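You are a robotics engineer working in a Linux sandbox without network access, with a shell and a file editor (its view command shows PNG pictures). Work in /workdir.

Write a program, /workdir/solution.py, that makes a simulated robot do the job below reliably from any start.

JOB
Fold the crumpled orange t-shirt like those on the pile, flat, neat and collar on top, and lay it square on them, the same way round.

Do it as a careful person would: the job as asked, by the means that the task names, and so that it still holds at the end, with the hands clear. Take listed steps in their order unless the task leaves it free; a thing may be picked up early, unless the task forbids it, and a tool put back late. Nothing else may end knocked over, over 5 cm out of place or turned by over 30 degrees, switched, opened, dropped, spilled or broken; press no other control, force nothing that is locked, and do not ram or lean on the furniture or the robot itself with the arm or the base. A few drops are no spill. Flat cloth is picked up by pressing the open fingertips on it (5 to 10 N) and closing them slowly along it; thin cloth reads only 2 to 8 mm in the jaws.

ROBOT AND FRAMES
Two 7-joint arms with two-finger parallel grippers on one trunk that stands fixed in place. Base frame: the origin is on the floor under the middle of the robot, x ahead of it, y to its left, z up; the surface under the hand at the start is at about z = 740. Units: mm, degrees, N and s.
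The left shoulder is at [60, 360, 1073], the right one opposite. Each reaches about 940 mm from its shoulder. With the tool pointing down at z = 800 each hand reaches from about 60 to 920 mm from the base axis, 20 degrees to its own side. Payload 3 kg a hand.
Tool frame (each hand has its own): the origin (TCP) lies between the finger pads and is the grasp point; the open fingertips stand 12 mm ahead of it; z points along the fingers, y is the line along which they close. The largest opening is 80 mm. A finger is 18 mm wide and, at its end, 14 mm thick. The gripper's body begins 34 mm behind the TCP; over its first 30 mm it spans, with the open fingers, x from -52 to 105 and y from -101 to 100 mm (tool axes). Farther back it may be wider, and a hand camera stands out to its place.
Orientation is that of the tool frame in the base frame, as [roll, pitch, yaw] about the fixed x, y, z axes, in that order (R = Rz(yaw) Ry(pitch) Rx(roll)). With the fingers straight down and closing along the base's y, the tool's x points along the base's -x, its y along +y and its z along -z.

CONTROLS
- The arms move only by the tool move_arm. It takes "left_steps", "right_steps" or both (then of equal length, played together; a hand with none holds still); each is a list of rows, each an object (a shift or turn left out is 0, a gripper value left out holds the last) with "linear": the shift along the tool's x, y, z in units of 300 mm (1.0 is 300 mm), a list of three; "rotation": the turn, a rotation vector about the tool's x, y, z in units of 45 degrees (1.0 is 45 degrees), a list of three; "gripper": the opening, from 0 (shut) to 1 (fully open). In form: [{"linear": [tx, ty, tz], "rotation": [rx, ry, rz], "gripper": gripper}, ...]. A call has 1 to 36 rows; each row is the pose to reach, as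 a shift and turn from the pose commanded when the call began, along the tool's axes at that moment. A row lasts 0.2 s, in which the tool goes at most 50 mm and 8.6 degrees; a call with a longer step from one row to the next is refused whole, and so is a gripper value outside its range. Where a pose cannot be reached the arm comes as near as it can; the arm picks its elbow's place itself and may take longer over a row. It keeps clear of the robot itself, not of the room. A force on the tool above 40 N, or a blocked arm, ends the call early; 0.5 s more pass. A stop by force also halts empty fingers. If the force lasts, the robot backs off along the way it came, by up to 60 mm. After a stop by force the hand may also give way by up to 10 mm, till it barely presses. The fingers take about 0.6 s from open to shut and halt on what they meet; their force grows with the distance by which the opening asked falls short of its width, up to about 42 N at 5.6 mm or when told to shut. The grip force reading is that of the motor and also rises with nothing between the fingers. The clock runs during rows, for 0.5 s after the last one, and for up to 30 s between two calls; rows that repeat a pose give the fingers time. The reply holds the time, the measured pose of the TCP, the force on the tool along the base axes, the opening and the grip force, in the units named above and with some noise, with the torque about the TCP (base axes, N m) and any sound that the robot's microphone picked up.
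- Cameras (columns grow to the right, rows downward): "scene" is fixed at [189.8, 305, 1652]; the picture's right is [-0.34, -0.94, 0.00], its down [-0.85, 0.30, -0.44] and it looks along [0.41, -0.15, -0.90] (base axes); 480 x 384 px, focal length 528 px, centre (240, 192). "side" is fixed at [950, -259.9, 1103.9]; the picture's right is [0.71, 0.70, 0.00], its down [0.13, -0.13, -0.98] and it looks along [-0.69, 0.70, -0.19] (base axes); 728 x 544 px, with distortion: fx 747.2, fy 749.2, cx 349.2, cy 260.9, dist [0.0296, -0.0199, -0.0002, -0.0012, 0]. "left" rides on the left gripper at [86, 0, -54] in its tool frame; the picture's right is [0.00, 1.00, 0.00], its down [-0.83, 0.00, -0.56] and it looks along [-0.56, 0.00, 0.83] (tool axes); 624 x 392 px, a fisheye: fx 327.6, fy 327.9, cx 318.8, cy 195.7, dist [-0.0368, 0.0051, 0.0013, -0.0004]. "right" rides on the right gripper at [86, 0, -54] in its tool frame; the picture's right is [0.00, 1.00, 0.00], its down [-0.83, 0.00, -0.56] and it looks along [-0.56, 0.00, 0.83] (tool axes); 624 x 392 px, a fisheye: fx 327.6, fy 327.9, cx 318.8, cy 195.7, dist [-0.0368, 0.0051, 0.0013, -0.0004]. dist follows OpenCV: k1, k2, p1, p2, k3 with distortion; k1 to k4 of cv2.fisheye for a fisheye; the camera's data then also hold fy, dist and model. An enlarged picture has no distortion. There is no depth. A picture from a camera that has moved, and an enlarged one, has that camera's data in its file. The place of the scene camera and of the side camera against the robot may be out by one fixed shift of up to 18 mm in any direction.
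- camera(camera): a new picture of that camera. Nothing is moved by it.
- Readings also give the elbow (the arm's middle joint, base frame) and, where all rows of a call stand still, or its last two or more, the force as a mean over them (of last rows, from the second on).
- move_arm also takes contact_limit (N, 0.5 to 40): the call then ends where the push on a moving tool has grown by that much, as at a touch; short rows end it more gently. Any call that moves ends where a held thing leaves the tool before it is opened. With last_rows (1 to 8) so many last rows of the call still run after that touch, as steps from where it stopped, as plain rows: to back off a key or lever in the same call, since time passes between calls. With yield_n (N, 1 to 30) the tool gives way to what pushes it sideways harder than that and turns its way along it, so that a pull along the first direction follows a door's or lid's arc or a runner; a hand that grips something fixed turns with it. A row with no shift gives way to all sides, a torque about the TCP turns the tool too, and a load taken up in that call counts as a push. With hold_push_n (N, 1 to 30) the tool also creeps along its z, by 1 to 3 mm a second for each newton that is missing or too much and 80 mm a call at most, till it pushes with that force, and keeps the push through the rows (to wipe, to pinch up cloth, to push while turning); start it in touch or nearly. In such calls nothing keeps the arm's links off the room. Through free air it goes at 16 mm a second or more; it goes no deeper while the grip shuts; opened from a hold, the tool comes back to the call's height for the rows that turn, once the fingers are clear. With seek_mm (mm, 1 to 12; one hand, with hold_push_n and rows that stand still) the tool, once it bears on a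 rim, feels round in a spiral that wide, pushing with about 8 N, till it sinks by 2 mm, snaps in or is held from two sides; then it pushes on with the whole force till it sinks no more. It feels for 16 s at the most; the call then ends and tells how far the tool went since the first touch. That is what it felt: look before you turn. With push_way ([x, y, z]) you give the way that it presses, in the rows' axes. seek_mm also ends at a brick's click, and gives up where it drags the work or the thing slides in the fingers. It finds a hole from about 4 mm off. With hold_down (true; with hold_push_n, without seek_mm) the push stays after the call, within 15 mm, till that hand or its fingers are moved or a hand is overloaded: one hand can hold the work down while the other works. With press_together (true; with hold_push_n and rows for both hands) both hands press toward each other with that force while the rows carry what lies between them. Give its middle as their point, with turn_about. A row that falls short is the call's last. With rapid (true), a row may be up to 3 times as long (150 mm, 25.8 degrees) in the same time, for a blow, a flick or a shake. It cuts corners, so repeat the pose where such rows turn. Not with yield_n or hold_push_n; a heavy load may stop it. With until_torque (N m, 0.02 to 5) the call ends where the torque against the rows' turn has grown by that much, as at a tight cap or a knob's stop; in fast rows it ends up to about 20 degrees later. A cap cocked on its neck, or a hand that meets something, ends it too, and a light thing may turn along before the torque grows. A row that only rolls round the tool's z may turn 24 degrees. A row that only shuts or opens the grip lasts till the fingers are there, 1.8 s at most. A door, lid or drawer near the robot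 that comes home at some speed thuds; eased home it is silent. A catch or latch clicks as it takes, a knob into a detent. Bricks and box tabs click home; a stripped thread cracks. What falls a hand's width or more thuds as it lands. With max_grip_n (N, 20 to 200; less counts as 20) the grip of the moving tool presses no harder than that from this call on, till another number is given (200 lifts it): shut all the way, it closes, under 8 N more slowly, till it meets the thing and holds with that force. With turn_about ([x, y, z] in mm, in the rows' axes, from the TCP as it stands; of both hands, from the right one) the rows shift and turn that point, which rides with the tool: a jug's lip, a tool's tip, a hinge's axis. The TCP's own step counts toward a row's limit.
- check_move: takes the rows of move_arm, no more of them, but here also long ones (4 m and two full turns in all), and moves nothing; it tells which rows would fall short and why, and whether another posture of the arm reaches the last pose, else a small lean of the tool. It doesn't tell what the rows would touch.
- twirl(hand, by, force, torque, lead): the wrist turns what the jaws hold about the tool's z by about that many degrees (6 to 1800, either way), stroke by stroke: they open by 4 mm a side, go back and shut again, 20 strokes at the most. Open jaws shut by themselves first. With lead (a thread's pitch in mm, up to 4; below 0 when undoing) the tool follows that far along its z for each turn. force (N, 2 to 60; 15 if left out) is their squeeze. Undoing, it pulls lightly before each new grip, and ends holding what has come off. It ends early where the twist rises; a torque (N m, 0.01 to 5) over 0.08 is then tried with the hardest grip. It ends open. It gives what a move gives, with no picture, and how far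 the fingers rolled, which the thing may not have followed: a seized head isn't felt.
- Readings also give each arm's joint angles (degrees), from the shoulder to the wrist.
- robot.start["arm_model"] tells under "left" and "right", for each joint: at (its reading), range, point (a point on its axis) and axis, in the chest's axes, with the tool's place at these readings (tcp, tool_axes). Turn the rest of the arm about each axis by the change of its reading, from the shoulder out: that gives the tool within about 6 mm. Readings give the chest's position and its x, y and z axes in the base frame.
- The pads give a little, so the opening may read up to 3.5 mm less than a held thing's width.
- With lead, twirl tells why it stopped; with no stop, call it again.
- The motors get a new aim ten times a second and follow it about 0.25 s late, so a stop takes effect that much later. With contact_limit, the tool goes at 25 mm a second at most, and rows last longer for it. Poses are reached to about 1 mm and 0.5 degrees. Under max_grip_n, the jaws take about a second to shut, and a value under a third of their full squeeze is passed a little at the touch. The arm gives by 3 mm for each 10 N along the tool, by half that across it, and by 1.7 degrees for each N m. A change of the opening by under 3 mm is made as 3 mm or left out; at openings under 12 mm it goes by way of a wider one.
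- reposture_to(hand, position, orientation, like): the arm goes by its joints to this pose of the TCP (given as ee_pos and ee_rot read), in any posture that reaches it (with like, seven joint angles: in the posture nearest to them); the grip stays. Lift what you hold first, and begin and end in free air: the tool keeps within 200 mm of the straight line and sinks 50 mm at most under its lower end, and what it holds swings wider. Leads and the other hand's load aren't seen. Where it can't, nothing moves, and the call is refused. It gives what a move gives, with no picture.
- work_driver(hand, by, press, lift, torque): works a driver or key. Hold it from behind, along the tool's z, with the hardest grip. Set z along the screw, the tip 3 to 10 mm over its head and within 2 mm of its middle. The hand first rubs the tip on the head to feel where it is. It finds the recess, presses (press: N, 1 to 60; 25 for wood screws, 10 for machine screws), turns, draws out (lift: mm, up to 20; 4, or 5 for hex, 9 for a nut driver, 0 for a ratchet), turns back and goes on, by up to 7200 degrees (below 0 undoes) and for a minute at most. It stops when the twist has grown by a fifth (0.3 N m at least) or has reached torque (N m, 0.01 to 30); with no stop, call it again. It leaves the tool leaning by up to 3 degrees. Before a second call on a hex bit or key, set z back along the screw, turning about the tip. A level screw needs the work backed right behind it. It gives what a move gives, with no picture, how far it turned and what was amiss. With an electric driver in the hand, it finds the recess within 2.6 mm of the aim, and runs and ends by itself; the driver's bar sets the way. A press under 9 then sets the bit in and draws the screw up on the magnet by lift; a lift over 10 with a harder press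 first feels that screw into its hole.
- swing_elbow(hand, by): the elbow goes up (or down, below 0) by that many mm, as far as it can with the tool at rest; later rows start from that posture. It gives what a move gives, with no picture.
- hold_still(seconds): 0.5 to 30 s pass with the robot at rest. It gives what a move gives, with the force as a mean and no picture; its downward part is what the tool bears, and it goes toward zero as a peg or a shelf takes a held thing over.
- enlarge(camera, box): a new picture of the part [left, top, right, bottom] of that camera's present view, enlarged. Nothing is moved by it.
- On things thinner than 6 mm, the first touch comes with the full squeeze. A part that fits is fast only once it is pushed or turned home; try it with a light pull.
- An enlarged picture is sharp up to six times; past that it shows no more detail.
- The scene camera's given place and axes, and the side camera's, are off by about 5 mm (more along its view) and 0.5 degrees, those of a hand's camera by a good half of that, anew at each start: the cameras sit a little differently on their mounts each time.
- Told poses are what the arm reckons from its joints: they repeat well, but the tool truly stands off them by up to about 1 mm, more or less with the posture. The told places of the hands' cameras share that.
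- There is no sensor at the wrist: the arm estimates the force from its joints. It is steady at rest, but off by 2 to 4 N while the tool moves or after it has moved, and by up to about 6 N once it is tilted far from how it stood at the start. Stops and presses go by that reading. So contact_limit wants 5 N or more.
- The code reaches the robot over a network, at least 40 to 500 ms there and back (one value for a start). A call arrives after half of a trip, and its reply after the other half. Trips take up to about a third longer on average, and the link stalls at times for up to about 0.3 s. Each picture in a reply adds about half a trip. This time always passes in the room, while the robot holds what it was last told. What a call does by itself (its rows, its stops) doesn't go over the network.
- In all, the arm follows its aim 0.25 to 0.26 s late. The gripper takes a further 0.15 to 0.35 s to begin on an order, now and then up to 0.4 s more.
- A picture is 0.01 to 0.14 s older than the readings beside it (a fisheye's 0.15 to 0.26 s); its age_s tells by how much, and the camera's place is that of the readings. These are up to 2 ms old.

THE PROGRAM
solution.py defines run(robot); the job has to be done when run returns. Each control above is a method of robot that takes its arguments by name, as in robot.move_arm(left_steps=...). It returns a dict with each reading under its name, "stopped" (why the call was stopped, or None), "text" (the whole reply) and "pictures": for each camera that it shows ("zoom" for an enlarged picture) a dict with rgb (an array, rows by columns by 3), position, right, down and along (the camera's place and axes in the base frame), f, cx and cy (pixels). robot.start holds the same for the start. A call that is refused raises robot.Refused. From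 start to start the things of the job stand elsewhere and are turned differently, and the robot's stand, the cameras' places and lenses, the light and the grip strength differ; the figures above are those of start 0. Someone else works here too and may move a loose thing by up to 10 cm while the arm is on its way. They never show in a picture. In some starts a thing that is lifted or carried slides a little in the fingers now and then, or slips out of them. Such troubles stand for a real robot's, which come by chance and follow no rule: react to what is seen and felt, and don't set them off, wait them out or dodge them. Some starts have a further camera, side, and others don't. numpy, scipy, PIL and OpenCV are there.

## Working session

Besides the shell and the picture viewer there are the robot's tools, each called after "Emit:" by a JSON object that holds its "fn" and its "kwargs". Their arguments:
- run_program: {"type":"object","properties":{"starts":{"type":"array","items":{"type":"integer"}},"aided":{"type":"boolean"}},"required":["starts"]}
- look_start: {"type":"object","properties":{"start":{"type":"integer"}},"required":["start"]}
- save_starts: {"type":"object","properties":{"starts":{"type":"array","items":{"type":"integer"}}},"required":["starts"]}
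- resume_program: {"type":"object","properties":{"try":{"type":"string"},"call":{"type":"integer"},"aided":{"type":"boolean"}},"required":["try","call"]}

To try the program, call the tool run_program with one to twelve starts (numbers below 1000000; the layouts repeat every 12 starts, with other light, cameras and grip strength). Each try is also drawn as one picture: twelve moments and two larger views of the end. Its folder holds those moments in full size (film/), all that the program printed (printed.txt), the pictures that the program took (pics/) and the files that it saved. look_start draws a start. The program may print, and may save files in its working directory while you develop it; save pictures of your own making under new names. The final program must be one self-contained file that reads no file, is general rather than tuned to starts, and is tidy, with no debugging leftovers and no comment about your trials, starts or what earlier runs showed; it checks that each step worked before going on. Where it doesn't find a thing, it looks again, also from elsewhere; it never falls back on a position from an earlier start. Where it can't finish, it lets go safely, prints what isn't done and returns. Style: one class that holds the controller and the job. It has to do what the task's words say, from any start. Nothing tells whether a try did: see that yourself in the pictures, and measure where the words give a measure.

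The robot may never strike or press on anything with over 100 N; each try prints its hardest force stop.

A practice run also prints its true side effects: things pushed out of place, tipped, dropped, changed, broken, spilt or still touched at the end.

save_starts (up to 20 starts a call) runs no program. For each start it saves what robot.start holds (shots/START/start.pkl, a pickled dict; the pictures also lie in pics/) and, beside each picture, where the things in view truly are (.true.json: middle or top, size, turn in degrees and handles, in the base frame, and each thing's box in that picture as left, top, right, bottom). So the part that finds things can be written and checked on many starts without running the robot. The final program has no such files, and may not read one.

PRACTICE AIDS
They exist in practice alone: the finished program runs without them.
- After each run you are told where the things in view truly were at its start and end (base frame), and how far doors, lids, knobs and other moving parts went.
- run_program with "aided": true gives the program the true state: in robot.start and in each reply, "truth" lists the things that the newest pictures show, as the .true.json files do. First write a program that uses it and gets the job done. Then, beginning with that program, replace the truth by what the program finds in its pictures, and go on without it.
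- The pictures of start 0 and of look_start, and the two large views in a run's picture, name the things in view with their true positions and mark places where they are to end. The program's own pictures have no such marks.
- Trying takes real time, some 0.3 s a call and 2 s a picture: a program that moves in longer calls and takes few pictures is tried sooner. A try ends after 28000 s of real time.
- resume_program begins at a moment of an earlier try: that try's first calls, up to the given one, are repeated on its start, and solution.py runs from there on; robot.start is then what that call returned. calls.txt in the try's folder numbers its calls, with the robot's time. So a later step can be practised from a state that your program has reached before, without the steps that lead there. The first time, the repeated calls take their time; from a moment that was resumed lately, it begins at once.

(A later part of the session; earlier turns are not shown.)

```bash
cd /workdir && sed -n 1,420p main.py
```

```text
"""Fold a crumpled orange t-shirt and lay it on the pile of folded ones."""
import cv2
import numpy as np
from scipy.spatial.transform import Rotation

HANDS = ("left", "right")

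# The robot (mm, degrees).
SHOULDER = {"left": np.array([60.0, 360.0, 1073.0]), "right": np.array([60.0, -360.0, 1073.0])}
TOOL_LENGTH, WRIST_OFFSET = 207.6, 88.0
WRIST_RANGE = (270.0, 708.0)
YAW_RANGE = {"left": np.array([-200.0, 110.0]), "right": np.array([-110.0, 200.0])}
FINGERTIP = 12.0
FINGERS_DOWN = Rotation.from_matrix(np.diag([-1.0, 1.0, -1.0]))
TABLE_Z = 740.0

# The map of the table.
CELL = 2.0
MAP_X, MAP_Y = np.meshgrid(np.arange(1200.0, 150.0, -CELL), np.arange(1050.0, -1050.0, -CELL), indexing="ij")

# The shirt.
HALF_WIDTH, LENGTH, SLEEVE = 240.0, 670.0, 125.0
COLLAR = [(-34, 140), (-17, 92), (0, 76), (-12, 55), (-20, 20), (-20, -20), (-12, -55), (0, -76), (-17, -92), (-34, -140)]
FLANK = [(-34, -140), (-60, -212), (-172, -368), (-292, -292), (-278, -243), (-400, -243)]
PINCH = 44.0
TIP_GRIP = (32, 46)
SIDE_SPAN, CREASE_SPAN = 575.0, 615.0
HEM_BITE, PACKET_BITE = 32.0, 42.0
LANDING_DRAG = 10.0
PILE_HEIGHT = 39.0


class Setback(Exception):
    """A step did not work."""


def unit(degrees):
    return np.array([np.cos(np.radians(degrees)), np.sin(np.radians(degrees))])


def heading(vector):
    return np.degrees(np.arctan2(vector[1], vector[0]))


def nearest_turn(angle, to, period=360.0):
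    return to + (angle - to + period / 2) % period - period / 2


def place(xy, height, yaw, lean=(0.0, 0.0)):
    """A hand pose: fingertips `height` over the table at xy, turned by yaw, leaning by degrees along x and y."""
    return np.array([xy[0], xy[1], TABLE_Z + FINGERTIP + height, yaw, lean[0], lean[1]], float)


def raised(pose, up):
    return pose + [0, 0, up, 0, 0, 0]


def cells(points):
    points = np.asarray(points, float)
    return np.round(np.stack([MAP_Y[0, 0] - points[..., 1], MAP_X[0, 0] - points[..., 0]], -1) / CELL).astype(np.int32)


def sample(grid, points):
    at = cells(points)
    return grid[np.clip(at[..., 1], 0, grid.shape[0] - 1), np.clip(at[..., 0], 0, grid.shape[1] - 1)]


def points_of(mask):
    return np.stack([MAP_X[mask], MAP_Y[mask]], -1)


def outline_of(mask):
    contours = cv2.findContours(mask.astype(np.uint8), cv2.RETR_EXTERNAL, cv2.CHAIN_APPROX_NONE)[0]
    column, row = max(contours, key=cv2.contourArea)[:, 0].T
    return np.stack([MAP_X[row, column], MAP_Y[row, column]], -1)


def dotted(corners, step):
    corners = np.asarray(corners, float)
    way = np.concatenate([[0], np.cumsum(np.linalg.norm(np.diff(corners, axis=0), axis=1))])
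    return np.column_stack([np.interp(np.arange(0, way[-1], step), way, column) for column in corners.T])


def disc(radius):
    size = 2 * int(round(radius / CELL)) + 1
    return cv2.getStructuringElement(cv2.MORPH_ELLIPSE, (size, size))


def blobs(mask, least_area=8000.0):
    """The connected parts of a mask with their holes filled, largest first."""
    mask = cv2.morphologyEx(mask.astype(np.uint8), cv2.MORPH_OPEN, disc(2))
    contours = cv2.findContours(mask, cv2.RETR_EXTERNAL, cv2.CHAIN_APPROX_NONE)[0]
    return [cv2.drawContours(np.zeros_like(mask), [c], 0, 1, -1) > 0
            for c in sorted(contours, key=cv2.contourArea, reverse=True) if cv2.contourArea(c) * CELL ** 2 > least_area]


class Frame:
    """Coordinates on the table: s along a heading (hem to collar), w to the left of it."""

    def __init__(self, origin, angle):
        self.origin, self.angle = np.asarray(origin, float), angle
        self.axes = np.array([unit(angle), unit(angle + 90)])

    def at(self, s, w):
        return self.origin + np.stack(np.broadcast_arrays(s, w), -1) @ self.axes

    def of(self, points):
        return ((np.asarray(points) - self.origin) @ self.axes.T).T


class ShirtFolder:
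    def __init__(self, robot):
        self.robot = robot
        self.state = robot.start
        self.aim = {hand: self.measured(hand, 0.0) for hand in HANDS}
        self.holding = set()

    def note(self, *what):
        pass

    # ---------------------------------------------------------------- motion

    def measured(self, hand, yaw_near):
        turn = Rotation.from_euler("xyz", self.state[hand + "_ee_rot"], degrees=True)
        fingers = turn.apply([0, 0, 1])
        lean = np.degrees(np.arccos(np.clip(-fingers[2], -1, 1))) * unit(heading(fingers))
        yaw = (self.attitude(0.0, lean).inv() * turn).as_rotvec(degrees=True)[2]
        return np.array([*self.state[hand + "_ee_pos"], nearest_turn(-yaw, yaw_near), *lean])

    @staticmethod
    def attitude(yaw, lean):
        tilt = Rotation.from_rotvec([lean[1], -lean[0], 0.0], degrees=True)
        return tilt * Rotation.from_euler("z", yaw, degrees=True) * FINGERS_DOWN

    @staticmethod
    def wrist_miss(hand, position, leans):
        """For each lean, how far the wrist is out of its range."""
        size = np.radians(np.linalg.norm(leans, axis=1))
        fingers = np.column_stack([np.radians(leans) * np.sinc(size / np.pi)[:, None], -np.cos(size)])
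        flange = position - SHOULDER[hand] - TOOL_LENGTH * fingers
        along = np.sum(flange * fingers, axis=1)
        wrist = np.hypot(along, np.sqrt(np.maximum(np.sum(flange ** 2, axis=1) - along ** 2, 0)) - WRIST_OFFSET)
        return np.abs(wrist - np.clip(wrist, *WRIST_RANGE))

    def reaching(self, hand, pose):
        """The pose with the least extra lean that brings the wrist into its range, and by how much it still misses."""
        azimuth = heading(pose[:3] - SHOULDER[hand])
        extra = np.arange(-50.0, 90.0, 0.25)
        leans = pose[4:] + extra[:, None] * unit(azimuth)
        miss = self.wrist_miss(hand, pose[:3], leans)
        best = np.argmin(miss + 0.2 * np.abs(extra))
        return np.array([*pose[:3], np.clip(pose[3], *(azimuth + YAW_RANGE[hand])), *leans[best]]), miss[best]

    def seated(self, hand, pose, most_turn=60):
        """The pose brought into reach by turning it and leaning it about its closing line, or None."""
        turn, extra = (grid.ravel() for grid in np.meshgrid(np.arange(-most_turn, most_turn + 1, 3), np.arange(-36, 37)))
        across = unit(pose[3] + turn).T
        leans = pose[4:] + extra[:, None] * across
        lean = np.sum(leans * across, axis=1)
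        # Past these leans the camera or the gripper's body meets the table.
        possible = (self.wrist_miss(hand, pose[:3], leans) < 0.5) & (-36 <= lean) & (lean <= 22)
        best = np.argmin(np.where(possible, np.abs(turn) + 0.5 * np.abs(extra), np.inf))
        return np.array([*pose[:3], pose[3] + turn[best], *leans[best]]) if possible.any() else None

    def farthest_x(self, hand, y, height):
        return next((x for x in np.arange(1000.0, 400.0, -10.0) if self.reaching(hand, place((x, y), height, 0))[1] < 0.5), 400.0)

    def move(self, ways, speed=48.0, ease=1, opening=None, **options):
        """Take the hands through their lists of poses, in step with each other."""
        ways = {hand: np.vstack([self.aim[hand], way]) for hand, way in ways.items()}
        legs = len(next(iter(ways.values()))) - 1

        def along(hand, times):
            way = ways[hand]
            poses = np.column_stack([np.interp(times, np.arange(legs + 1), column) for column in way.T])
            return np.array([self.reaching(hand, pose)[0] for pose in poses])

        fine = np.linspace(0, legs, 16 * legs + 1)
        cost = np.full(len(fine) - 1, 1e-3)
        for hand in ways:
            step = np.diff(along(hand, fine), axis=0)
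            cost = np.maximum.reduce([cost, np.linalg.norm(step[:, :3], axis=1) / speed, np.linalg.norm(step[:, 3:], axis=1) / 7.5])
        total = np.concatenate([[0], np.cumsum(cost)])
        if ease > 1:
            marks = np.linspace(0, total[-1], int(np.ceil(total[-1])) + 1)
            marks = np.convolve(np.pad(marks, ease - 1, mode="edge"), np.ones(ease) / ease, "valid")[1:]
        else:
            marks = np.concatenate([np.linspace(a, b, int(np.ceil(b - a)) + 1)[1:] for a, b in zip(total[:-1:16], total[16::16])])
        return self.play({hand: along(hand, np.interp(marks, total, fine)) for hand in ways}, opening, **options)

    def play(self, rows, opening=None, **options):
        rows = {hand: np.vstack([self.aim[hand], poses]) for hand, poses in rows.items()}
        steps = [np.diff(poses, axis=0) for poses in rows.values()]
        parts = np.max([np.maximum(np.linalg.norm(d[:, :3], axis=1) / 49.5, np.linalg.norm(d[:, 3:], axis=1) / 8.2) for d in steps], axis=0)
        times = np.concatenate([i + np.arange(1, n + 1) / n for i, n in enumerate(np.floor(parts).astype(int) + 1)])
        rows = {hand: np.column_stack([np.interp(times, np.arange(len(poses)), c) for c in poses.T]) for hand, poses in rows.items()}
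        for first in range(0, len(times), 36):
            steps = {hand + "_steps": [self.row(hand, pose, opening) for pose in poses[first:first + 36]] for hand, poses in rows.items()}
            self.state = self.robot.move_arm(**steps, **options)
            short = False
            for hand, poses in rows.items():
                goal = poses[first:first + 36][-1]
                here = self.measured(hand, (goal[3] + self.aim[hand][3]) / 2)
                miss = np.linalg.norm(here[:3] - goal[:3])
                astray = miss > 7 or np.linalg.norm(here[3:] - goal[3:]) > 3 or "hand out of reach" in self.state["text"]
                self.aim[hand] = here if astray or self.state["stopped"] else goal
                short |= miss > 15
            self.note("move")
            for hand in self.holding:
                if self.state[hand + "_opening"] < 0.8:
                    raise Setback("the shirt slipped from the %s hand" % hand)
            if short or self.state["stopped"]:
                return False
        return True

    def row(self, hand, pose, opening):
        start = self.aim[hand]
        back = self.attitude(start[3], start[4:]).inv()
        row = {"linear": (back.apply(pose[:3] - start[:3]) / 300).tolist(),
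               "rotation": ((back * self.attitude(pose[3], pose[4:])).as_rotvec(degrees=True) / 45).tolist()}
        if opening is not None:
            row["gripper"] = opening / 80
        return row

    def shifted(self, hand, xy=(0.0, 0.0), up=0.0):
        return self.aim[hand] + [xy[0], xy[1], up, 0, 0, 0]

    def carry(self, ways, speed=48.0, ease=1):
        if not self.move(ways, speed, ease):
            raise Setback("an arm could not follow its way")

    def travel(self, poses, opening):
        """Take empty hands through free air to their poses, and leave their elbows upright."""
        self.move({hand: [pose] for hand, pose in poses.items()}, opening=opening)
        for hand, pose in poses.items():
            pose = self.reaching(hand, pose)[0]
            if abs(self.state[hand + "_joint angles"][2]) < 25 and np.linalg.norm(self.aim[hand] - pose) < 10:
                continue
            side, azimuth = (1 if hand == "right" else -1), heading(pose[:3] - SHOULDER[hand])
            try:
                self.state = self.robot.reposture_to(hand=hand, position=pose[:3].tolist(),
                                                     orientation=self.attitude(pose[3], pose[4:]).as_euler("xyz", degrees=True).tolist(),
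                                                     like=[side * azimuth, 20, 0, 100, 0, 60, side * (azimuth - pose[3])])
            except self.robot.Refused as no:
                self.note("refused", str(no))
                continue
            self.aim[hand] = self.measured(hand, pose[3])
            self.note("move")

    def press(self, poses, opening, thickness, force):
        """Set the open fingertips on the cloth that lies at these poses, with about that force."""
        poses = {hand: self.seated(hand, pose) for hand, pose in poses.items()}
        if any(pose is None for pose in poses.values()):
            raise Setback("the shirt lies out of reach")
        self.travel({hand: raised(pose, 110) for hand, pose in poses.items()}, opening)
        self.carry({hand: [raised(pose, thickness)] for hand, pose in poses.items()}, 30)
        free = set(poses)
        while free:
            self.move({hand: [raised(poses[hand], 0.4)] for hand in free}, speed=2.5, contact_limit=8)
            stop = self.state["stopped"] or ""
            free = {hand for hand in free if stop and hand not in stop}
        depth = {hand: self.state[hand + "_ee_pos"][2] - 0.3 * force for hand in poses}
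        self.play({hand: [self.shifted(hand, up=depth[hand] - self.aim[hand][2])] for hand in poses})

    def pinch(self, grips, opening=PINCH, thickness=12.0, force=9.0, least=1.0):
        """Gather the cloth between the fingers; a hand that catches too little tries again farther in."""
        for _ in range(3):
            self.press(grips, opening, thickness, force)
            self.play({hand: [self.aim[hand]] for hand in grips}, opening / 2)
            for _ in range(3):
                if self.play({hand: [self.aim[hand]] for hand in grips}, 0.0):
                    break
            self.holding |= {hand for hand in grips if self.state[hand + "_opening"] >= least}
            grips = {hand: pose + [*14 * unit(heading(self.middle - pose[:2])), 0, 0, 0, 0]
                     for hand, pose in grips.items() if hand not in self.holding}
            if not grips:
                return
            self.move({hand: [self.shifted(hand, up=4)] for hand in grips})
            self.let_go(grips)
        raise Setback("a hand could not catch the cloth")

    @staticmethod
    def scoop(edge, inward, bite, yaw_near, opening=PINCH):
        """The pose with one finger `bite` inside the cloth's edge and the other outside it."""
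        return place(edge + (bite - opening / 2) * unit(inward), 0, nearest_turn(inward + 90, yaw_near, 180.0))

    def let_go(self, hands, sweep=(0.0, 0.0), opening=40.0):
        self.holding -= set(hands)
        sweep = np.asarray(sweep, float)
        self.play({hand: [self.aim[hand]] for hand in hands}, opening)
        self.move({hand: [self.shifted(hand, sweep), self.shifted(hand, 1.3 * sweep, 80)] for hand in hands}, speed=25)

    # ---------------------------------------------------------------- seeing

    @staticmethod
    def laid_flat(picture, height):
        rays = np.dstack([MAP_X, MAP_Y, np.full_like(MAP_X, TABLE_Z + height)]).astype(np.float32) - np.float32(picture["position"])
        x, y, z = (rays @ np.float32(picture[axis]) for axis in ("right", "down", "along"))
        radius = np.hypot(x, y) + 1e-6
        angle = np.arctan2(radius, z)
        scale = angle * np.polyval(np.float32([*picture["dist"][::-1], 1]), angle ** 2) / radius
        column = np.float32(picture["f"] * scale * x + picture["cx"] - 0.5)
        row = np.float32(picture["fy"] * scale * y + picture["cy"] - 0.5)
        rows, columns = picture["rgb"].shape[:2]
        seen = (column > 1) & (column < columns - 2) & (row > 1) & (row < rows - 2) & (angle < 1.05)
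        # The open fingers hide the sides of the picture's lower part.
        seen &= (y < 0.27 * z) | ((np.abs(x) < 0.32 * z) & (y < 0.55 * z))
        return cv2.remap(picture["rgb"], column, row, cv2.INTER_LINEAR).astype(np.float32), seen * (rays[..., 2] ** 2 / np.sum(rays ** 2, axis=2)) ** 6

    def look(self, spots, height=4.0):
        """Look down with the hands' cameras at their spots (x, y); the result is a colour map of the table."""
        self.travel({hand: place((x - 60, y), 540, 0, (-15, 0)) for hand, (x, y) in spots.items()}, 80)
        return self.glance(spots, height)

    def glance(self, hands, height):
        self.pictures = [self.robot.camera(camera=hand)["pictures"][hand] for hand in hands]
        return self.merged(height)

    def merged(self, height):
        views = [self.laid_flat(picture, height) for picture in self.pictures]
        weight = sum(good for _, good in views)
        return sum(colour * good[..., None] for colour, good in views) / np.maximum(weight, 1e-9)[..., None]

    @staticmethod
    def orange(colour):
        return (colour[..., 0] - colour[..., 1]) / (colour.sum(axis=2) + 20) > 0.11

    def survey(self):
        y = np.mean([self.aim[hand][1] for hand in HANDS])
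        colour = self.look({"left": (510, y + 150), "right": (510, y - 350)}, 0.0)
        self.find_table(colour)
        self.find_pile()

    def find_table(self, colour):
        cloth = np.any(blobs(self.orange(colour), 40000), axis=0).astype(np.uint8)
        grey = cv2.blur(colour.min(axis=2), (3, 3))
        bright = np.percentile(grey[(cv2.dilate(cloth, disc(60)) > cv2.dilate(cloth, disc(30)))], 60)
        top = (grey > 0.66 * bright) | (cv2.dilate(cloth, disc(12)) > 0)
        top = blobs(cv2.morphologyEx(top.astype(np.uint8), cv2.MORPH_OPEN, disc(10)))[0]
        self.near_edge = np.median(np.where(top, MAP_X, np.inf).min(axis=0)[top.any(axis=0)])
        front = top.any(axis=1) & (MAP_X[:, 0] < self.near_edge + 350)
        self.left_edge = np.median(np.where(top, MAP_Y, -np.inf).max(axis=1)[front])
        self.right_edge = np.median(np.where(top, MAP_Y, np.inf).min(axis=1)[front])
        self.note("table", self.near_edge, self.left_edge, self.right_edge)

    def find_pile(self, near=None):
        def fill(mask):
            (_, _), (a, b), _ = cv2.minAreaRect(np.float32(outline_of(mask)))
            return mask.sum() * CELL ** 2 / (a * b) if near is None else -np.linalg.norm(points_of(mask).mean(axis=0) - near)
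        mask = max(blobs(self.orange(self.merged(35.0)), 40000), key=fill)
        self.pile, self.pile_size = self.rectangle(mask, 0.0)
        self.pile_mask = cv2.dilate(mask.astype(np.uint8), disc(14)) > 0
        self.note("pile", self.pile.origin, self.pile.angle, self.pile_size)

    @staticmethod
    def rectangle(mask, angle_near):
        centre, (a, b), angle = cv2.minAreaRect(np.float32(outline_of(mask)))
        return Frame(centre, nearest_turn(angle if a > b else angle + 90, angle_near, 180.0)), (max(a, b), min(a, b))

    def shirt_in(self, colour):
        found = blobs(self.orange(colour) & ~self.pile_mask & (MAP_Y > self.right_edge))
        if not found:
            raise Setback("the shirt is not in view")
        self.note("map", colour, found[0])
        self.middle = points_of(found[0]).mean(axis=0)
        return found[0]

    def look_at_work(self, height=4.0):
        x, y = self.work
        return self.shirt_in(self.look({"left": (x + 80, y + 500), "right": (x + 40, y)}, height))

    @staticmethod
    def tips(mask):
        """The pointed ends of an outline, most prominent first."""
        outline, middle = outline_of(mask), points_of(mask).mean(axis=0)
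        kernel = disc(70).astype(np.float32)
        around = cv2.filter2D(mask.astype(np.float32), -1, kernel / kernel.sum())
        score = np.linalg.norm(outline - middle, axis=1) - 400 * sample(around, outline)
        found = []
        while len(found) < 4 and np.isfinite(score.max()):
            found.append(outline[np.argmax(score)])
            score[np.linalg.norm(outline - found[-1], axis=1) < 200] = -np.inf
        return found

    @staticmethod
    def inward(mask, tip, radius=50):
        cloth = points_of(mask)
        return heading(cloth[np.linalg.norm(cloth - tip, axis=1) < radius].mean(axis=0) - tip)

    @staticmethod
    def edge(mask, frame, s, side):
        """For each s, the outermost w of the cloth on that side (+1 or -1)."""
        w = side * np.arange(450.0, -450.0, -1.0)
        inside = sample(mask, frame.at(np.asarray(s, float)[:, None], w[None, :]))
        return np.where(inside.any(axis=1), w[inside.argmax(axis=1)], np.nan)

    @staticmethod
    def end(mask, frame, w, side):
        """For each w, the outermost s of the cloth at that end (+1 or -1)."""
        s = side * np.arange(900.0, -900.0, -1.0)
        inside = sample(mask, frame.at(s[None, :], np.asarray(w, float)[:, None]))
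        return np.where(inside.any(axis=1), s[inside.argmax(axis=1)], np.nan)

    @staticmethod
    def straight(s, w):
        s, w = s[np.isfinite(w)], w[np.isfinite(w)]
        if len(s) < 5:
            raise Setback("an edge of the shirt is missing")
        i, j = np.triu_indices(len(s), len(s) // 3)
        slope = np.median((w[j] - w[i]) / (s[j] - s[i]))
        return slope, np.median(w - slope * s)

    @staticmethod
    def innermost(mask, margin, direction):
        """The point farthest in that direction that has cloth all around it."""
        inner = points_of(cv2.erode(mask.astype(np.uint8), disc(margin)) > 0)
        return inner[np.argmax(inner @ unit(direction))]

    def chest_frame(self, mask):
        """The frame at the collar of a shirt that lies crosswise, and how well collar and far flank fit its outline."""
```

```bash
cd /workdir && sed -n 420,700p main.py
```

```text
        """The frame at the collar of a shirt that lies crosswise, and how well collar and far flank fit its outline."""
        depth = sum(cv2.distanceTransform(side.astype(np.uint8), cv2.DIST_L2, 5) for side in (mask, ~mask)) * CELL - CELL / 2
        nearness = 1 / (1 + (depth / 6) ** 2)
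        parts = dotted(COLLAR, 6), dotted(FLANK, 14)
        cloth = points_of(mask)
        top = cloth[:, 1].max()
        origins = np.stack(np.meshgrid(np.arange(cloth[:, 0].min(), cloth[:, 0].max(), 4), np.arange(top - 50, top + 30, 2)), -1).reshape(-1, 2)
        best = (0.0,)
        for angle in np.arange(66.0, 115.0, 1.5):
            fits = [sample(nearness, origins[:, None] + Frame((0, 0), angle).at(*part.T)).mean(axis=1) for part in parts]
            i = np.argmax(fits[0] + fits[1])
            if fits[0][i] + fits[1][i] > best[0]:
                best = fits[0][i] + fits[1][i], Frame(origins[i], angle), fits[0][i], fits[1][i]
        self.note("chest", best[1].origin, best[1].angle, 100 * best[2], 100 * best[3])
        return best[1:]

    def hem_frame(self, mask):
        """The frame at the far corner of the hem, and how much of that corner is missing."""
        outline = outline_of(mask)
        frame = Frame(outline[np.argmax(outline @ unit(-50))], 90.0)
        for _ in range(2):
            s, w = np.arange(30.0, 300.0, 10.0), np.arange(40.0, 220.0, 10.0)
            side, hem = self.straight(s, self.edge(mask, frame, s, -1)), self.straight(w, self.end(mask, frame, w, -1))
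            frame = Frame(frame.at(np.polyval(hem, side[1]), side[1]), frame.angle + np.degrees(np.arctan(side[0])))
        missing = np.linalg.norm(outline - frame.origin, axis=1).min()
        self.note("hem", frame.origin, frame.angle, missing, np.degrees(hem[0]))
        return frame, missing

    def packet_frame(self, mask):
        """The frame, length and width of the folded shirt, from the middle of its right end."""
        frame, size = self.rectangle(mask, 90.0)
        for _ in range(2):
            s = np.arange(40 - size[0] / 2, size[0] / 2 - 80, 10.0)
            near, far = (self.straight(s, self.edge(mask, frame, s, side)) for side in (1, -1))
            frame = Frame(frame.at(0, (near[1] + far[1]) / 2), frame.angle + np.degrees((near[0] + far[0]) / 2))
        w = np.arange(-100.0, 101.0, 10.0)
        first, last = np.nanmedian(self.end(mask, frame, w, -1)), np.nanmax(self.end(mask, frame, w, 1))
        self.note("packet", frame.at(first, 0), frame.angle, last - first, near[1] - far[1], np.degrees(near[0] - far[0]))
        return Frame(frame.at(first, 0), frame.angle), last - first, near[1] - far[1]

    # ---------------------------------------------------------------- the job

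    def choose_workplace(self):
        """Where the middle of the hem is to lie: beside the pile, on the table and in reach of both hands."""
        pile_side = self.pile.origin[1] + self.pile_size[1] / 2
        y = 352 - np.sqrt(790 ** 2 - (max(self.near_edge + 150, 530.0) + 60) ** 2)
        y = np.clip(y, pile_side + 45, self.left_edge - LENGTH + 5)
        x_most = min(60 + np.sqrt(775 ** 2 - (y + 25 + 360) ** 2) - 215, 60 + np.sqrt(790 ** 2 - (y + 42 - 360) ** 2) - 100)
        self.work = np.array([max(self.near_edge + 150, min(x_most, 530.0)), y])
        self.note("work", self.work)

    def shake_out(self, mask):
        """Lift the shirt by its two most pointed ends and draw it out on the table; the right hand keeps its hold."""
        right, left = sorted(self.tips(mask)[:2], key=lambda tip: tip[1])
        yaw = {"left": -90, "right": 90}
        grips = {}
        for hand, tip in (("left", left), ("right", right)):
            inward = self.inward(mask, tip)
            grips[hand] = place(tip + TIP_GRIP[0] * unit(inward), 0, nearest_turn(inward, yaw[hand], 180.0))
        self.pinch(grips, TIP_GRIP[1], 30, 6)
        y = np.clip(200.0, self.work[1] + 290, self.left_edge - 260)
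        far = self.farthest_x("right", y - 225, 700) - 20

        def way(*stations):
            return {hand: [place((x, y + side * 215), height, yaw[hand]) for x, height in stations] for hand, side in (("left", 1), ("right", -1))}
        lift = way((far - 160, 600), (far - 60, 700), (far, 690))
        self.carry({hand: [self.shifted(hand, up=100), *lift[hand]] for hand in HANDS}, ease=6)
        self.note("snap")
        self.carry(way((far - 30, 635), (far - 230, 530), (340, 310)), ease=3)
        self.let_go(["left"])
        self.carry({"right": [self.shifted("right", (-20, -70), -50)]})
        return Frame((750 - LENGTH, y), 0.0)

    def turn_crosswise(self, frame):
        """Take the shoulder on the held side as well, and lay the shirt along the table's edge."""
        mask = self.shirt_in(self.look({"left": frame.at(LENGTH - 120, -20)}))
        spot = self.innermost(mask & (np.hypot(MAP_X - SHOULDER["left"][0], MAP_Y - SHOULDER["left"][1]) < 845), 30, frame.angle - 42)
        self.note("shoulder", spot)
        self.pinch({"left": place(spot, 0, frame.angle)}, 50)
        self.turn_over(SIDE_SPAN, {"left": 440.0, "right": 380.0}, {"left": 90, "right": 90})

    def turn_over(self, span, drops, yaw):
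        """Lift the shirt by its side till it hangs by `drops` from the hands, and draw it out toward the robot."""
        touch = self.work[0] + HALF_WIDTH + 15
        ys = {"right": self.work[1] + 15, "left": self.work[1] + 15 + span}
        # The hem's corner has to land before the rest of the lower edge, or it is turned under.
        landing = {"left": [(80, SLEEVE + 60), (140, SLEEVE + 35), (100, SLEEVE - 5), (5, 24), (-45, -8)],
                   "right": [(60, SLEEVE + 30), (70, 100), (50, 60), (5, -3), (-45, -30)]}
        ways = {}
        for hand, drop in drops.items():
            home = touch - drop - 5
            low = np.interp(np.hypot(home - SHOULDER[hand][0], ys[hand] - SHOULDER[hand][1]), [200, 290], [70, 16])
            stations = [(touch + x, drop + height) for x, height in landing[hand]]
            stations += [(touch - 0.31 * drop, 0.81 * drop), (touch - 0.71 * drop, 0.47 * drop), (touch - 0.95 * drop, 0.17 * drop),
                         (home, low + 8), (max(home, 2 * self.near_edge - home), low)]
            ways[hand] = [place((min(x, self.farthest_x(hand, ys[hand], height) - 5), ys[hand]), height, yaw[hand]) for x, height in stations]
        self.carry({hand: [self.shifted(hand, up=60), raised((self.aim[hand] + way[0]) / 2, 130), *way[:2]] for hand, way in ways.items()}, 40, ease=6)
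        self.note("snap")
        self.carry({hand: way[2:] for hand, way in ways.items()}, 32, ease=2)
        self.note("snap")
        self.let_go(HANDS, (-25, 0))

    def fold_near_side(self, mask):
        """Pinch the far crease's ends on the shirt's front; turned over, it lies face down with that side folded."""
        chest, _, _ = self.chest_frame(mask)
        hem, _ = self.hem_frame(mask)
        fingers = np.array([-1, 0, 1]) * (PINCH / 2 + 7)
        flap = HALF_WIDTH - 142
        spots = {"left": chest.at(np.nanmin(self.end(mask, chest, fingers - 152, 1)) - 14, -152),
                 "right": hem.at(np.nanmax(self.end(mask, hem, fingers + flap, -1)) + 22, flap)}
        line = spots["left"] - spots["right"]
        self.note("spots", spots["left"], spots["right"], np.linalg.norm(line))
        self.pinch({hand: place(spots[hand], 0, heading(line) + turn) for hand, turn in (("left", -180), ("right", 0))}, least=3.3)
        self.turn_over(CREASE_SPAN, {"left": 383.0, "right": 366.0}, {"left": -90, "right": 90})

    @staticmethod
    def arc(crease, way, length, height):
        """The poses that carry an edge over the crease's pose, along the unit vector `way`."""
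        return [crease + [*way * length * along, height + length * up, 0, 0, 0]
                for along, up in ((-0.75, 0.45), (-0.4, 0.72), (0, 0.82), (0.45, 0.68), (0.8, 0.35), (1, 0))]

    def fold_far_side(self, mask):
        chest, _, _ = self.chest_frame(mask)
        hem, _ = self.hem_frame(mask)
        self.note("near fold", self.edge(mask, chest, np.arange(-620.0, -60.0, 50.0), 1))
        ends = [chest.at(s, np.nanmedian(self.edge(mask, chest, s + np.arange(-30.0, 31.0, 10.0), 1)) - width) for s, width in ((-600, 284), (-90, 290))]
        crease = Frame(ends[1], heading(ends[1] - ends[0]))
        outline = outline_of(mask & (MAP_Y > chest.origin[1] - 330))
        edges = {"left": outline[np.argmax(outline @ unit(crease.angle - 80))] - 6 * crease.axes[0], "right": hem.at(22, 0)}
        bites = {"left": 38, "right": 30}
        self.note("spots", *crease.of(edges["left"]), *crease.of(edges["right"]))
        self.pinch({hand: self.scoop(edges[hand], crease.angle + 90, bites[hand], yaw) for hand, yaw in (("left", -90), ("right", 90))})
        ways = {}
        for hand in HANDS:
            s, w = crease.of(edges[hand])
            ways[hand] = np.array(self.arc(place(crease.at(s, 0), 0, 0), crease.axes[1], -w - bites[hand] - 2, 13))
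            # A grip that is askew to the crease is mirrored by the fold.
            yaw = self.aim[hand][3]
            ways[hand][:, 3] = np.linspace(yaw, 2 * nearest_turn(crease.angle, yaw, 180.0) - yaw, len(ways[hand]))
        self.carry(ways, 28, ease=2)
        self.note("snap")
        self.let_go(HANDS, 45 * crease.axes[1])

    @staticmethod
    def abreast(frame, hand, s, w, height, tilt=0.0):
        """The pose of a hand at the packet's end, tilted along s; the near hand leans away from the far one."""
        if hand == "left":
            return place(frame.at(s, w), height, frame.angle - 270, tilt * frame.axes[0])
        return place(frame.at(s, w), height, frame.angle - 90, tilt * frame.axes[0] - 15 * frame.axes[1])

    def corners(self, mask, frame, end):
        """Where each hand takes that end (+1 or -1) of the folded shirt, as (s, w) on its edge."""
        rough = np.nanmedian(self.end(mask, frame, np.arange(-100.0, 101.0, 10.0), end))
        found = {}
        for hand, side in (("left", -1), ("right", 1)):
            w = np.nanmedian(self.edge(mask, frame, rough - end * np.arange(25.0, 70.0, 5.0), side)) - side * 27
            found[hand] = np.array([np.nanmedian(self.end(mask, frame, w + np.arange(-8.0, 9.0, 4.0), end)), w])
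        self.note("corners", *found.values())
        return found

    def fold_in_half(self, mask):
        """Draw the strip along till both hands will reach its shoulders, and lay the hem on them."""
        frame, _, _ = self.packet_frame(mask)
        hem, shoulders = self.corners(mask, frame, -1), self.corners(mask, frame, 1)
        self.pinch({hand: self.abreast(frame, hand, s + HEM_BITE - 24, w, 0, 3.5) for hand, (s, w) in hem.items()}, 48, 22, least=3.3)
        s, w = shoulders["right"]
        draw = next(draw for draw in range(20, 500, 5) if self.seated("right", self.abreast(frame, "right", s - draw + 5, w, 8, -5), 0) is not None)
        for draw in range(draw, 0, -5):
            drawn = {hand: self.abreast(frame, hand, s + HEM_BITE + 8 - draw, w, 52) for hand, (s, w) in hem.items()}
            if self.reaching("left", drawn["left"])[1] < 0.5:
                break
        self.note("draw", draw)
        drawn["right"][4] += 12
        self.carry({hand: [self.shifted(hand, up=25), drawn[hand]] for hand in HANDS}, 25, ease=2)
        length = np.mean([shoulders[hand][0] - hem[hand][0] for hand in HANDS]) / 2 - HEM_BITE - 12
        self.carry({hand: self.arc(self.abreast(frame, hand, s + HEM_BITE + length - draw, w, 0), frame.axes[0], length, 20)[:4]
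                    for hand, (s, w) in hem.items()}, 28, ease=2)
        s, w = frame.of(np.dstack([MAP_X, MAP_Y]).transpose(1, 0, 2))
        window = (np.abs(s - shoulders["right"][0] + draw) < 110) & (np.abs(w) < 220)
        shoulders = self.corners(self.shirt_in(self.glance(HANDS, 6.0) * window[..., None]), frame, 1)
        self.carry({hand: [self.abreast(frame, hand, s - HEM_BITE - short, w, height) for short, height in ((60, 110), (18, 40), (10, 19))]
                    for hand, (s, w) in shoulders.items()}, 25, ease=2)
        self.note("snap")
        self.let_go(HANDS, 35 * frame.axes[0])

    def slide_pile(self, aside):
        """Push the pile to the left (or, below 0, to the right) with both fingertips on its lowest shirt."""
        side = np.sign(aside)
        reach = self.pile_size[1] / 2 + (15 if side > 0 else 19)

        def pose(push, height, lean):
            return place(self.pile.at(10, side * (push - reach)), height, self.pile.angle + 89, lean * self.pile.axes[1])
        # On the way back the lean keeps the gripper's body off the shirt that has been laid on top.
        lean = 0 if side > 0 else next(lean for lean in range(-45, 1) if np.allclose(self.reaching("right", pose(-35, 6, lean))[0], pose(-35, 6, lean)))
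        self.travel({"right": pose(-30, 150, lean)}, 80)
        self.carry({"right": [pose(-25, 6, lean)]}, 30)
        self.carry({"right": [pose(abs(aside), 6, lean)]}, 16, ease=3)
        self.note("snap")
        self.carry({"right": [pose(abs(aside) - 35, 12, lean), pose(abs(aside) - 50, 150, lean)]}, 30)
        self.pile = Frame(self.pile.at(0, aside), self.pile.angle)

    def fetch_pile(self):
        """Slide the pile toward the folded shirt till the left hand reaches its far corner, and look at both."""
        shoulders = np.mean([self.aim[hand][:2] for hand in HANDS], axis=0) - [0, 40]
        self.move({hand: [self.shifted(hand, up=120)] for hand in HANDS})
        self.travel({"left": place(shoulders - [60, 0], 540, 0, (-15, 0)), "right": place(self.pile.origin, 250, 90)}, 80)
        room = shoulders[1] - 320 - self.pile.origin[1] - self.pile_size[1] / 2
        aside = min(room, next(aside for aside in range(0, 900, 5) if np.linalg.norm(self.pile.at(140, 118 + aside) - SHOULDER["left"][:2]) < 810))
        self.note("aside", aside)
        if aside > 25:
            self.slide_pile(aside)
        colour = self.look({"left": shoulders, "right": self.pile.origin + [30, 0]}, 9.0)
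        self.find_pile(self.pile.origin)
        return self.shirt_in(colour)

    def lay_on_pile(self, mask):
        """Lift the folded shirt by shoulders and hem, set its fold on the pile's near edge and lay it forward."""
        frame, _, _ = self.packet_frame(mask)
        corners = self.corners(mask, frame, 1)
        self.pinch({hand: self.abreast(frame, hand, s - PACKET_BITE + 29, w, 0, -5) for hand, (s, w) in corners.items()}, 58, 36, 7, least=4.0)
        hang, middle = np.mean(list(corners.values()), axis=0) - [PACKET_BITE, 0]
        frame = Frame(frame.at(0, middle), frame.angle)
        goal = Frame(self.pile.at(0, 2), self.pile.angle + 180)
        turning = [Frame(frame.at(0.2 * hang, 0), angle) for angle in np.linspace(frame.angle, goal.angle, 6)]
        home = 160 - PACKET_BITE
        run = hang - 10 + LANDING_DRAG
        lift, lay = {}, {}
        for hand in HANDS:
            more, w = corners[hand][0] - PACKET_BITE - hang, 1.02 * (corners[hand][1] - middle)
            own = hang + more
            lift[hand] = [self.abreast(frame, hand, own - 5, w, 50), self.abreast(frame, hand, 0.6 * own, w, 0.65 * own),
                          *[self.abreast(turned, hand, 0, w, own + 60) for turned in turning],
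                          self.abreast(goal, hand, run - home, w - 150, PILE_HEIGHT + own + 50), self.abreast(goal, hand, run - home, w, PILE_HEIGHT + own + 40)]
            lay[hand] = [self.abreast(goal, hand, run - home - along * (run + more), w, PILE_HEIGHT + up * own)
                         for along, up in ((0, 1.02), (0.2, 0.875), (0.52, 0.64), (0.76, 0.41), (0.93, 0.19), (1, 0.075))]
        self.carry(lift, 32, ease=4)
        self.note("snap")
        self.carry(lay, 25, ease=2)
        self.note("snap")
        self.let_go(HANDS, -45 * goal.axes[0])

    def look_at_pile(self):
        self.move({hand: [self.shifted(hand, up=100)] for hand in HANDS if self.aim[hand][2] < 1000})
        colour = self.look({"left": (510, 350), "right": self.pile.origin + [30, 0]}, 50.0)
        self.note("map", colour, blobs(self.orange(colour))[0])

    def run(self):
        try:
            self.survey()
            self.choose_workplace()
            self.turn_crosswise(self.shake_out(self.shirt_in(self.merged(6.0))))
            self.fold_near_side(self.look_at_work())
            self.fold_far_side(self.look_at_work())
            self.fold_in_half(self.look_at_work(8.0))
            home = self.pile.origin
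            self.lay_on_pile(self.fetch_pile())
            self.look_at_pile()
            if self.pile.of(home)[1] < -15:
                self.slide_pile(self.pile.of(home)[1])
                self.look_at_pile()
            self.note("end")
        except Setback as trouble:
            print("Not done:", trouble)


def run(robot):
    ShirtFolder(robot).run()
```

```bash
cd /workdir && cat tmp/dev.py tmp/ed.py tmp/grid.py tmp/cat.py; ls runs/019* | head -50; ls runs/019_start2 2>/dev/null || ls runs
```

```text
import time as _time
class _Count:
    def __init__(self, robot): self._r = robot; self.n = 0; self.shirt = None; self.pile = {}
    def __getattr__(self, k):
        v = getattr(self._r, k)
        if k in ("move_arm", "camera", "enlarge", "hold_still", "check_move", "reposture_to", "swing_elbow"):
            def f(**kw):
                self.n += 1
                r = v(**kw)
                if k == "camera":
                    t = r.get("truth")
                    for x in (t.get("things") if isinstance(t, dict) else t) or []:
                        if x["name"] == "orange t-shirt": self.shirt = x
                        else: self.pile[x["centre"][2] > 760] = (x["centre"][:2], x["yaw"])
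                if k != "camera":
                    with open("full.txt", "a") as f: print(f"--- #{self.n} {k}", {a: (len(b) if a.endswith("steps") else b) for a, b in kw.items()}, "\n" + r["text"], file=f)
                return r
            return f
        return v

class Dev(ShirtFolder):
    t0 = _time.time(); k = 0
    def note(self, tag, *what):
        r = self.state
        np.set_printoptions(precision=1, suppress=True, legacy="1.25")
        with open("log.txt", "a") as f:
            if tag == "move":
                tail = [t for t in r["text"].split("chest axes")[1].split("\n")[1:] if t and "so far" not in t and "as much as was asked" not in t]
                tail += [t.replace("out of reach, approached as far as the arm can", "SHORT") for t in r["text"].split("\n") if "out of reach" in t]
                print(f"  #{self.robot.n} t={r['time']} ({_time.time()-self.t0:.0f})", *[f"{s[0]}{np.round(r[s+'_ee_pos'],0).astype(int).tolist()} F{np.round(r[s+'_contact_force']).astype(int).tolist()} o{r[s+'_opening']} j{np.round(r[s+'_joint angles'])[[2,3,5,6]].astype(int).tolist()}".replace(", ", ",") for s in HANDS], *(["!!", tail] if tail else []), file=f)
            elif tag == "snap":
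                self.robot.camera(camera="side" if "side" in self.robot.start["pictures"] else "scene"); print("  snap", self.robot.n, file=f)
            elif tag == "map":
                Dev.k += 1
                cv2.imwrite(f"map{Dev.k:02d}.png", np.dstack([what[0][:, :, ::-1], 254 + what[1]]).astype(np.uint8))
                x = self.robot.shirt
                print(f"map {Dev.k} after call {self.robot.n}", *([x["top_z"], "own", np.int32(x["own_corners"]).tolist(), "neck", x["neck"], "cor", np.int32(x["corners"]).tolist(), self.robot.pile] if x else []), file=f)
            elif tag == "end":
                for pose in (place(self.pile.at(0, 330), 110, -90, (0, -30)),):
                    self.travel({"right": raised(pose, 200)}, 80); self.move({"right": [pose]})
                    cv2.imwrite("end_side.png", self.robot.camera(camera="right")["pictures"]["right"]["rgb"][:, :, ::-1])
                    self.move({"right": [raised(pose, 200)]})
            else:
                print(tag, *[round(w, 1) if isinstance(w, float) else w for w in what], file=f)

def which_start(robot):
    p = np.array(robot.start["pictures"]["scene"]["position"])
    k = min(KEYS, key=lambda k: np.linalg.norm(p - KEYS[k]))
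    return k if np.linalg.norm(p - KEYS[k]) < 0.3 else None

def run(robot):
    v = VARIANTS.get(which_start(robot), {}) if "scene" in robot.start["pictures"] else {}
    globals().update(v)
    f = Dev(_Count(robot)); f.note("variant", v); f.run()

KEYS = {0: [189.8, 305.0, 1652.0], 1: [279.4, -148.9, 1673.0], 2: [238.5, 26.8, 1648.8], 3: [749.1, -46.3, 1616.7], 4: [425.0, -43.8, 1704.7], 5: [634.1, -5.1, 1641.8], 6: [822.7, -96.6, 1614.4], 7: [231.3, 169.4, 1648.5], 8: [797.5, 203.6, 1639.9], 9: [203.2, -99.7, 1630.9], 10: [298.8, 242.2, 1640.9], 11: [198.1, -272.2, 1630.0], 12: [277.5, 145.9, 1612.4], 13: [547.9, -122.7, 1687.2], 14: [612.8, -87.8, 1595.1], 15: [730.0, -75.6, 1569.9], 16: [323.0, -143.4, 1627.4], 17: [613.2, -101.6, 1604.0], 18: [321.0, 69.0, 1599.9], 19: [467.2, -0.5, 1659.9]}
VARIANTS = {k: dict(TIP_GRIP=((32, 46), (22, 32))[a], SIDE_SPAN=(575.0, 600.0)[b], CREASE_SPAN=(600.0, 615.0, 630.0)[c], HEM_BITE=(30.0, 38.0)[d], PACKET_BITE=(38.0, 50.0)[f], LANDING_DRAG=(0.0, 12.0, 28.0)[g])
    for k, (a, b, c, d, f, g) in enumerate([(1,0,1,0,0,1), (0,0,0,0,0,1), (1,1,2,1,1,0), (0,1,1,1,0,2), (1,0,2,0,1,2), (0,1,2,1,0,0), (1,1,0,0,1,1), (0,0,1,1,1,2), (1,0,0,1,0,0), (1,1,1,0,0,2), (0,1,0,1,1,1), (0,0,2,0,1,0)])}
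class Ed:
    def __init__(s, f='main.py'): s.f = f; s.t = open(f).read()
    def rep(s, a, b):
        assert s.t.count(a) == 1, (s.t.count(a), a)
        s.t = s.t.replace(a, b)
    def between(s, a, b, new):
        assert s.t.count(a) == 1, (s.t.count(a), a)
        i = s.t.index(a); j = s.t.index(b, i)
        s.t = s.t[:i] + new + s.t[j:]
    def save(s): open(s.f, 'w').write(s.t)
import sys, cv2, numpy as np, os
# usage: grid.py RUN starts(comma) maps(comma) [zoom]  -> one row per start
run=sys.argv[1]; starts=sys.argv[2].split(','); maps=sys.argv[3].split(','); Z=float(sys.argv[4]) if len(sys.argv)>4 else 1
def tile(f,W,H=340):
    if not os.path.exists(f): return np.zeros((int(H*Z),int(W*Z),3),np.uint8)
    a=cv2.imread(f,-1); m=a[...,3]==255; im=a[...,:3].astype(np.float32)
    r,c=np.nonzero(m); c0=int(np.clip((c.min()+c.max()-W)//2,0,im.shape[1]-W)); r0=int(np.clip((r.min()+r.max()-H)//2,0,im.shape[0]-H))
    im=im[r0:r0+H,c0:c0+W]; im=np.clip(im+1.0*(im-cv2.GaussianBlur(im,(0,0),5))*m[r0:r0+H,c0:c0+W,None],0,255).astype(np.uint8)
    im=cv2.resize(im,(int(W*Z),int(H*Z)),interpolation=cv2.INTER_CUBIC)
    for x in range(200,1100,100):
        rr=int(((1200-x)/2-r0)*Z); cv2.putText(im,str(x),(0,rr+4),0,0.3,(255,0,0),1)
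        for y in range(-1000,1100,100):
            cc=int(((1050-y)/2-c0)*Z); cv2.drawMarker(im,(cc,rr),(255,80,0),cv2.MARKER_CROSS,4,1)
            if x==1000: cv2.putText(im,str(y),(cc-10,10),0,0.3,(255,0,0),1)
    cv2.putText(im,f.replace('runs/','').replace('.png',''),(3,im.shape[0]-5),0,0.45,(255,0,255),1); return im
W=int(sys.argv[5]) if len(sys.argv)>5 else 390
H=int(sys.argv[6]) if len(sys.argv)>6 else 320
T=[[tile(f'runs/{run}_start{s}/map{int(k):02d}.png',W,H) for s in starts] for k in maps]
cv2.imwrite('tmp/c.png',np.vstack([np.hstack(r) for r in T]))
import sys, cv2, numpy as np
cols=int(sys.argv[1]); W=int(sys.argv[2]); fs=sys.argv[3:]
ims=[]
for f in fs:
    im=cv2.imread(f); im=cv2.resize(im,(W,int(im.shape[0]*W/im.shape[1])),interpolation=cv2.INTER_AREA if W<im.shape[1] else cv2.INTER_CUBIC)
    cv2.putText(im,'/'.join(x for x in f.split('/')[1:] if x!='pics')[-40:],(3,14),0,0.45,(255,0,255),1); ims.append(im)
H=max(i.shape[0] for i in ims)
ims=[np.pad(i,((0,H-i.shape[0]),(0,0),(0,0))) for i in ims]
while len(ims)%cols: ims.append(ims[0]*0)
cv2.imwrite('tmp/c.png',np.vstack([np.hstack(ims[i:i+cols]) for i in range(0,len(ims),cols)]))
runs/019_start0:
calls.txt
film
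film.png
full.txt
log.txt
map01.png
map02.png
map03.png
map04.png
map05.png
pics
printed.txt
solution.py

runs/019_start1:
calls.txt
film
film.png
full.txt
log.txt
map01.png
map02.png
map03.png
map04.png
map05.png
map06.png
map07.png
map08.png
pics
printed.txt
solution.py

runs/019_start10:
calls.txt
end_side.png
film
film.png
full.txt
log.txt
map01.png
map02.png
map03.png
map04.png
map05.png
map06.png
map07.png
map08.png
pics
printed.txt
calls.txt
film
film.png
full.txt
log.txt
map01.png
map02.png
map03.png
map04.png
map05.png
map06.png
map07.png
map08.png
pics
printed.txt
solution.py
```

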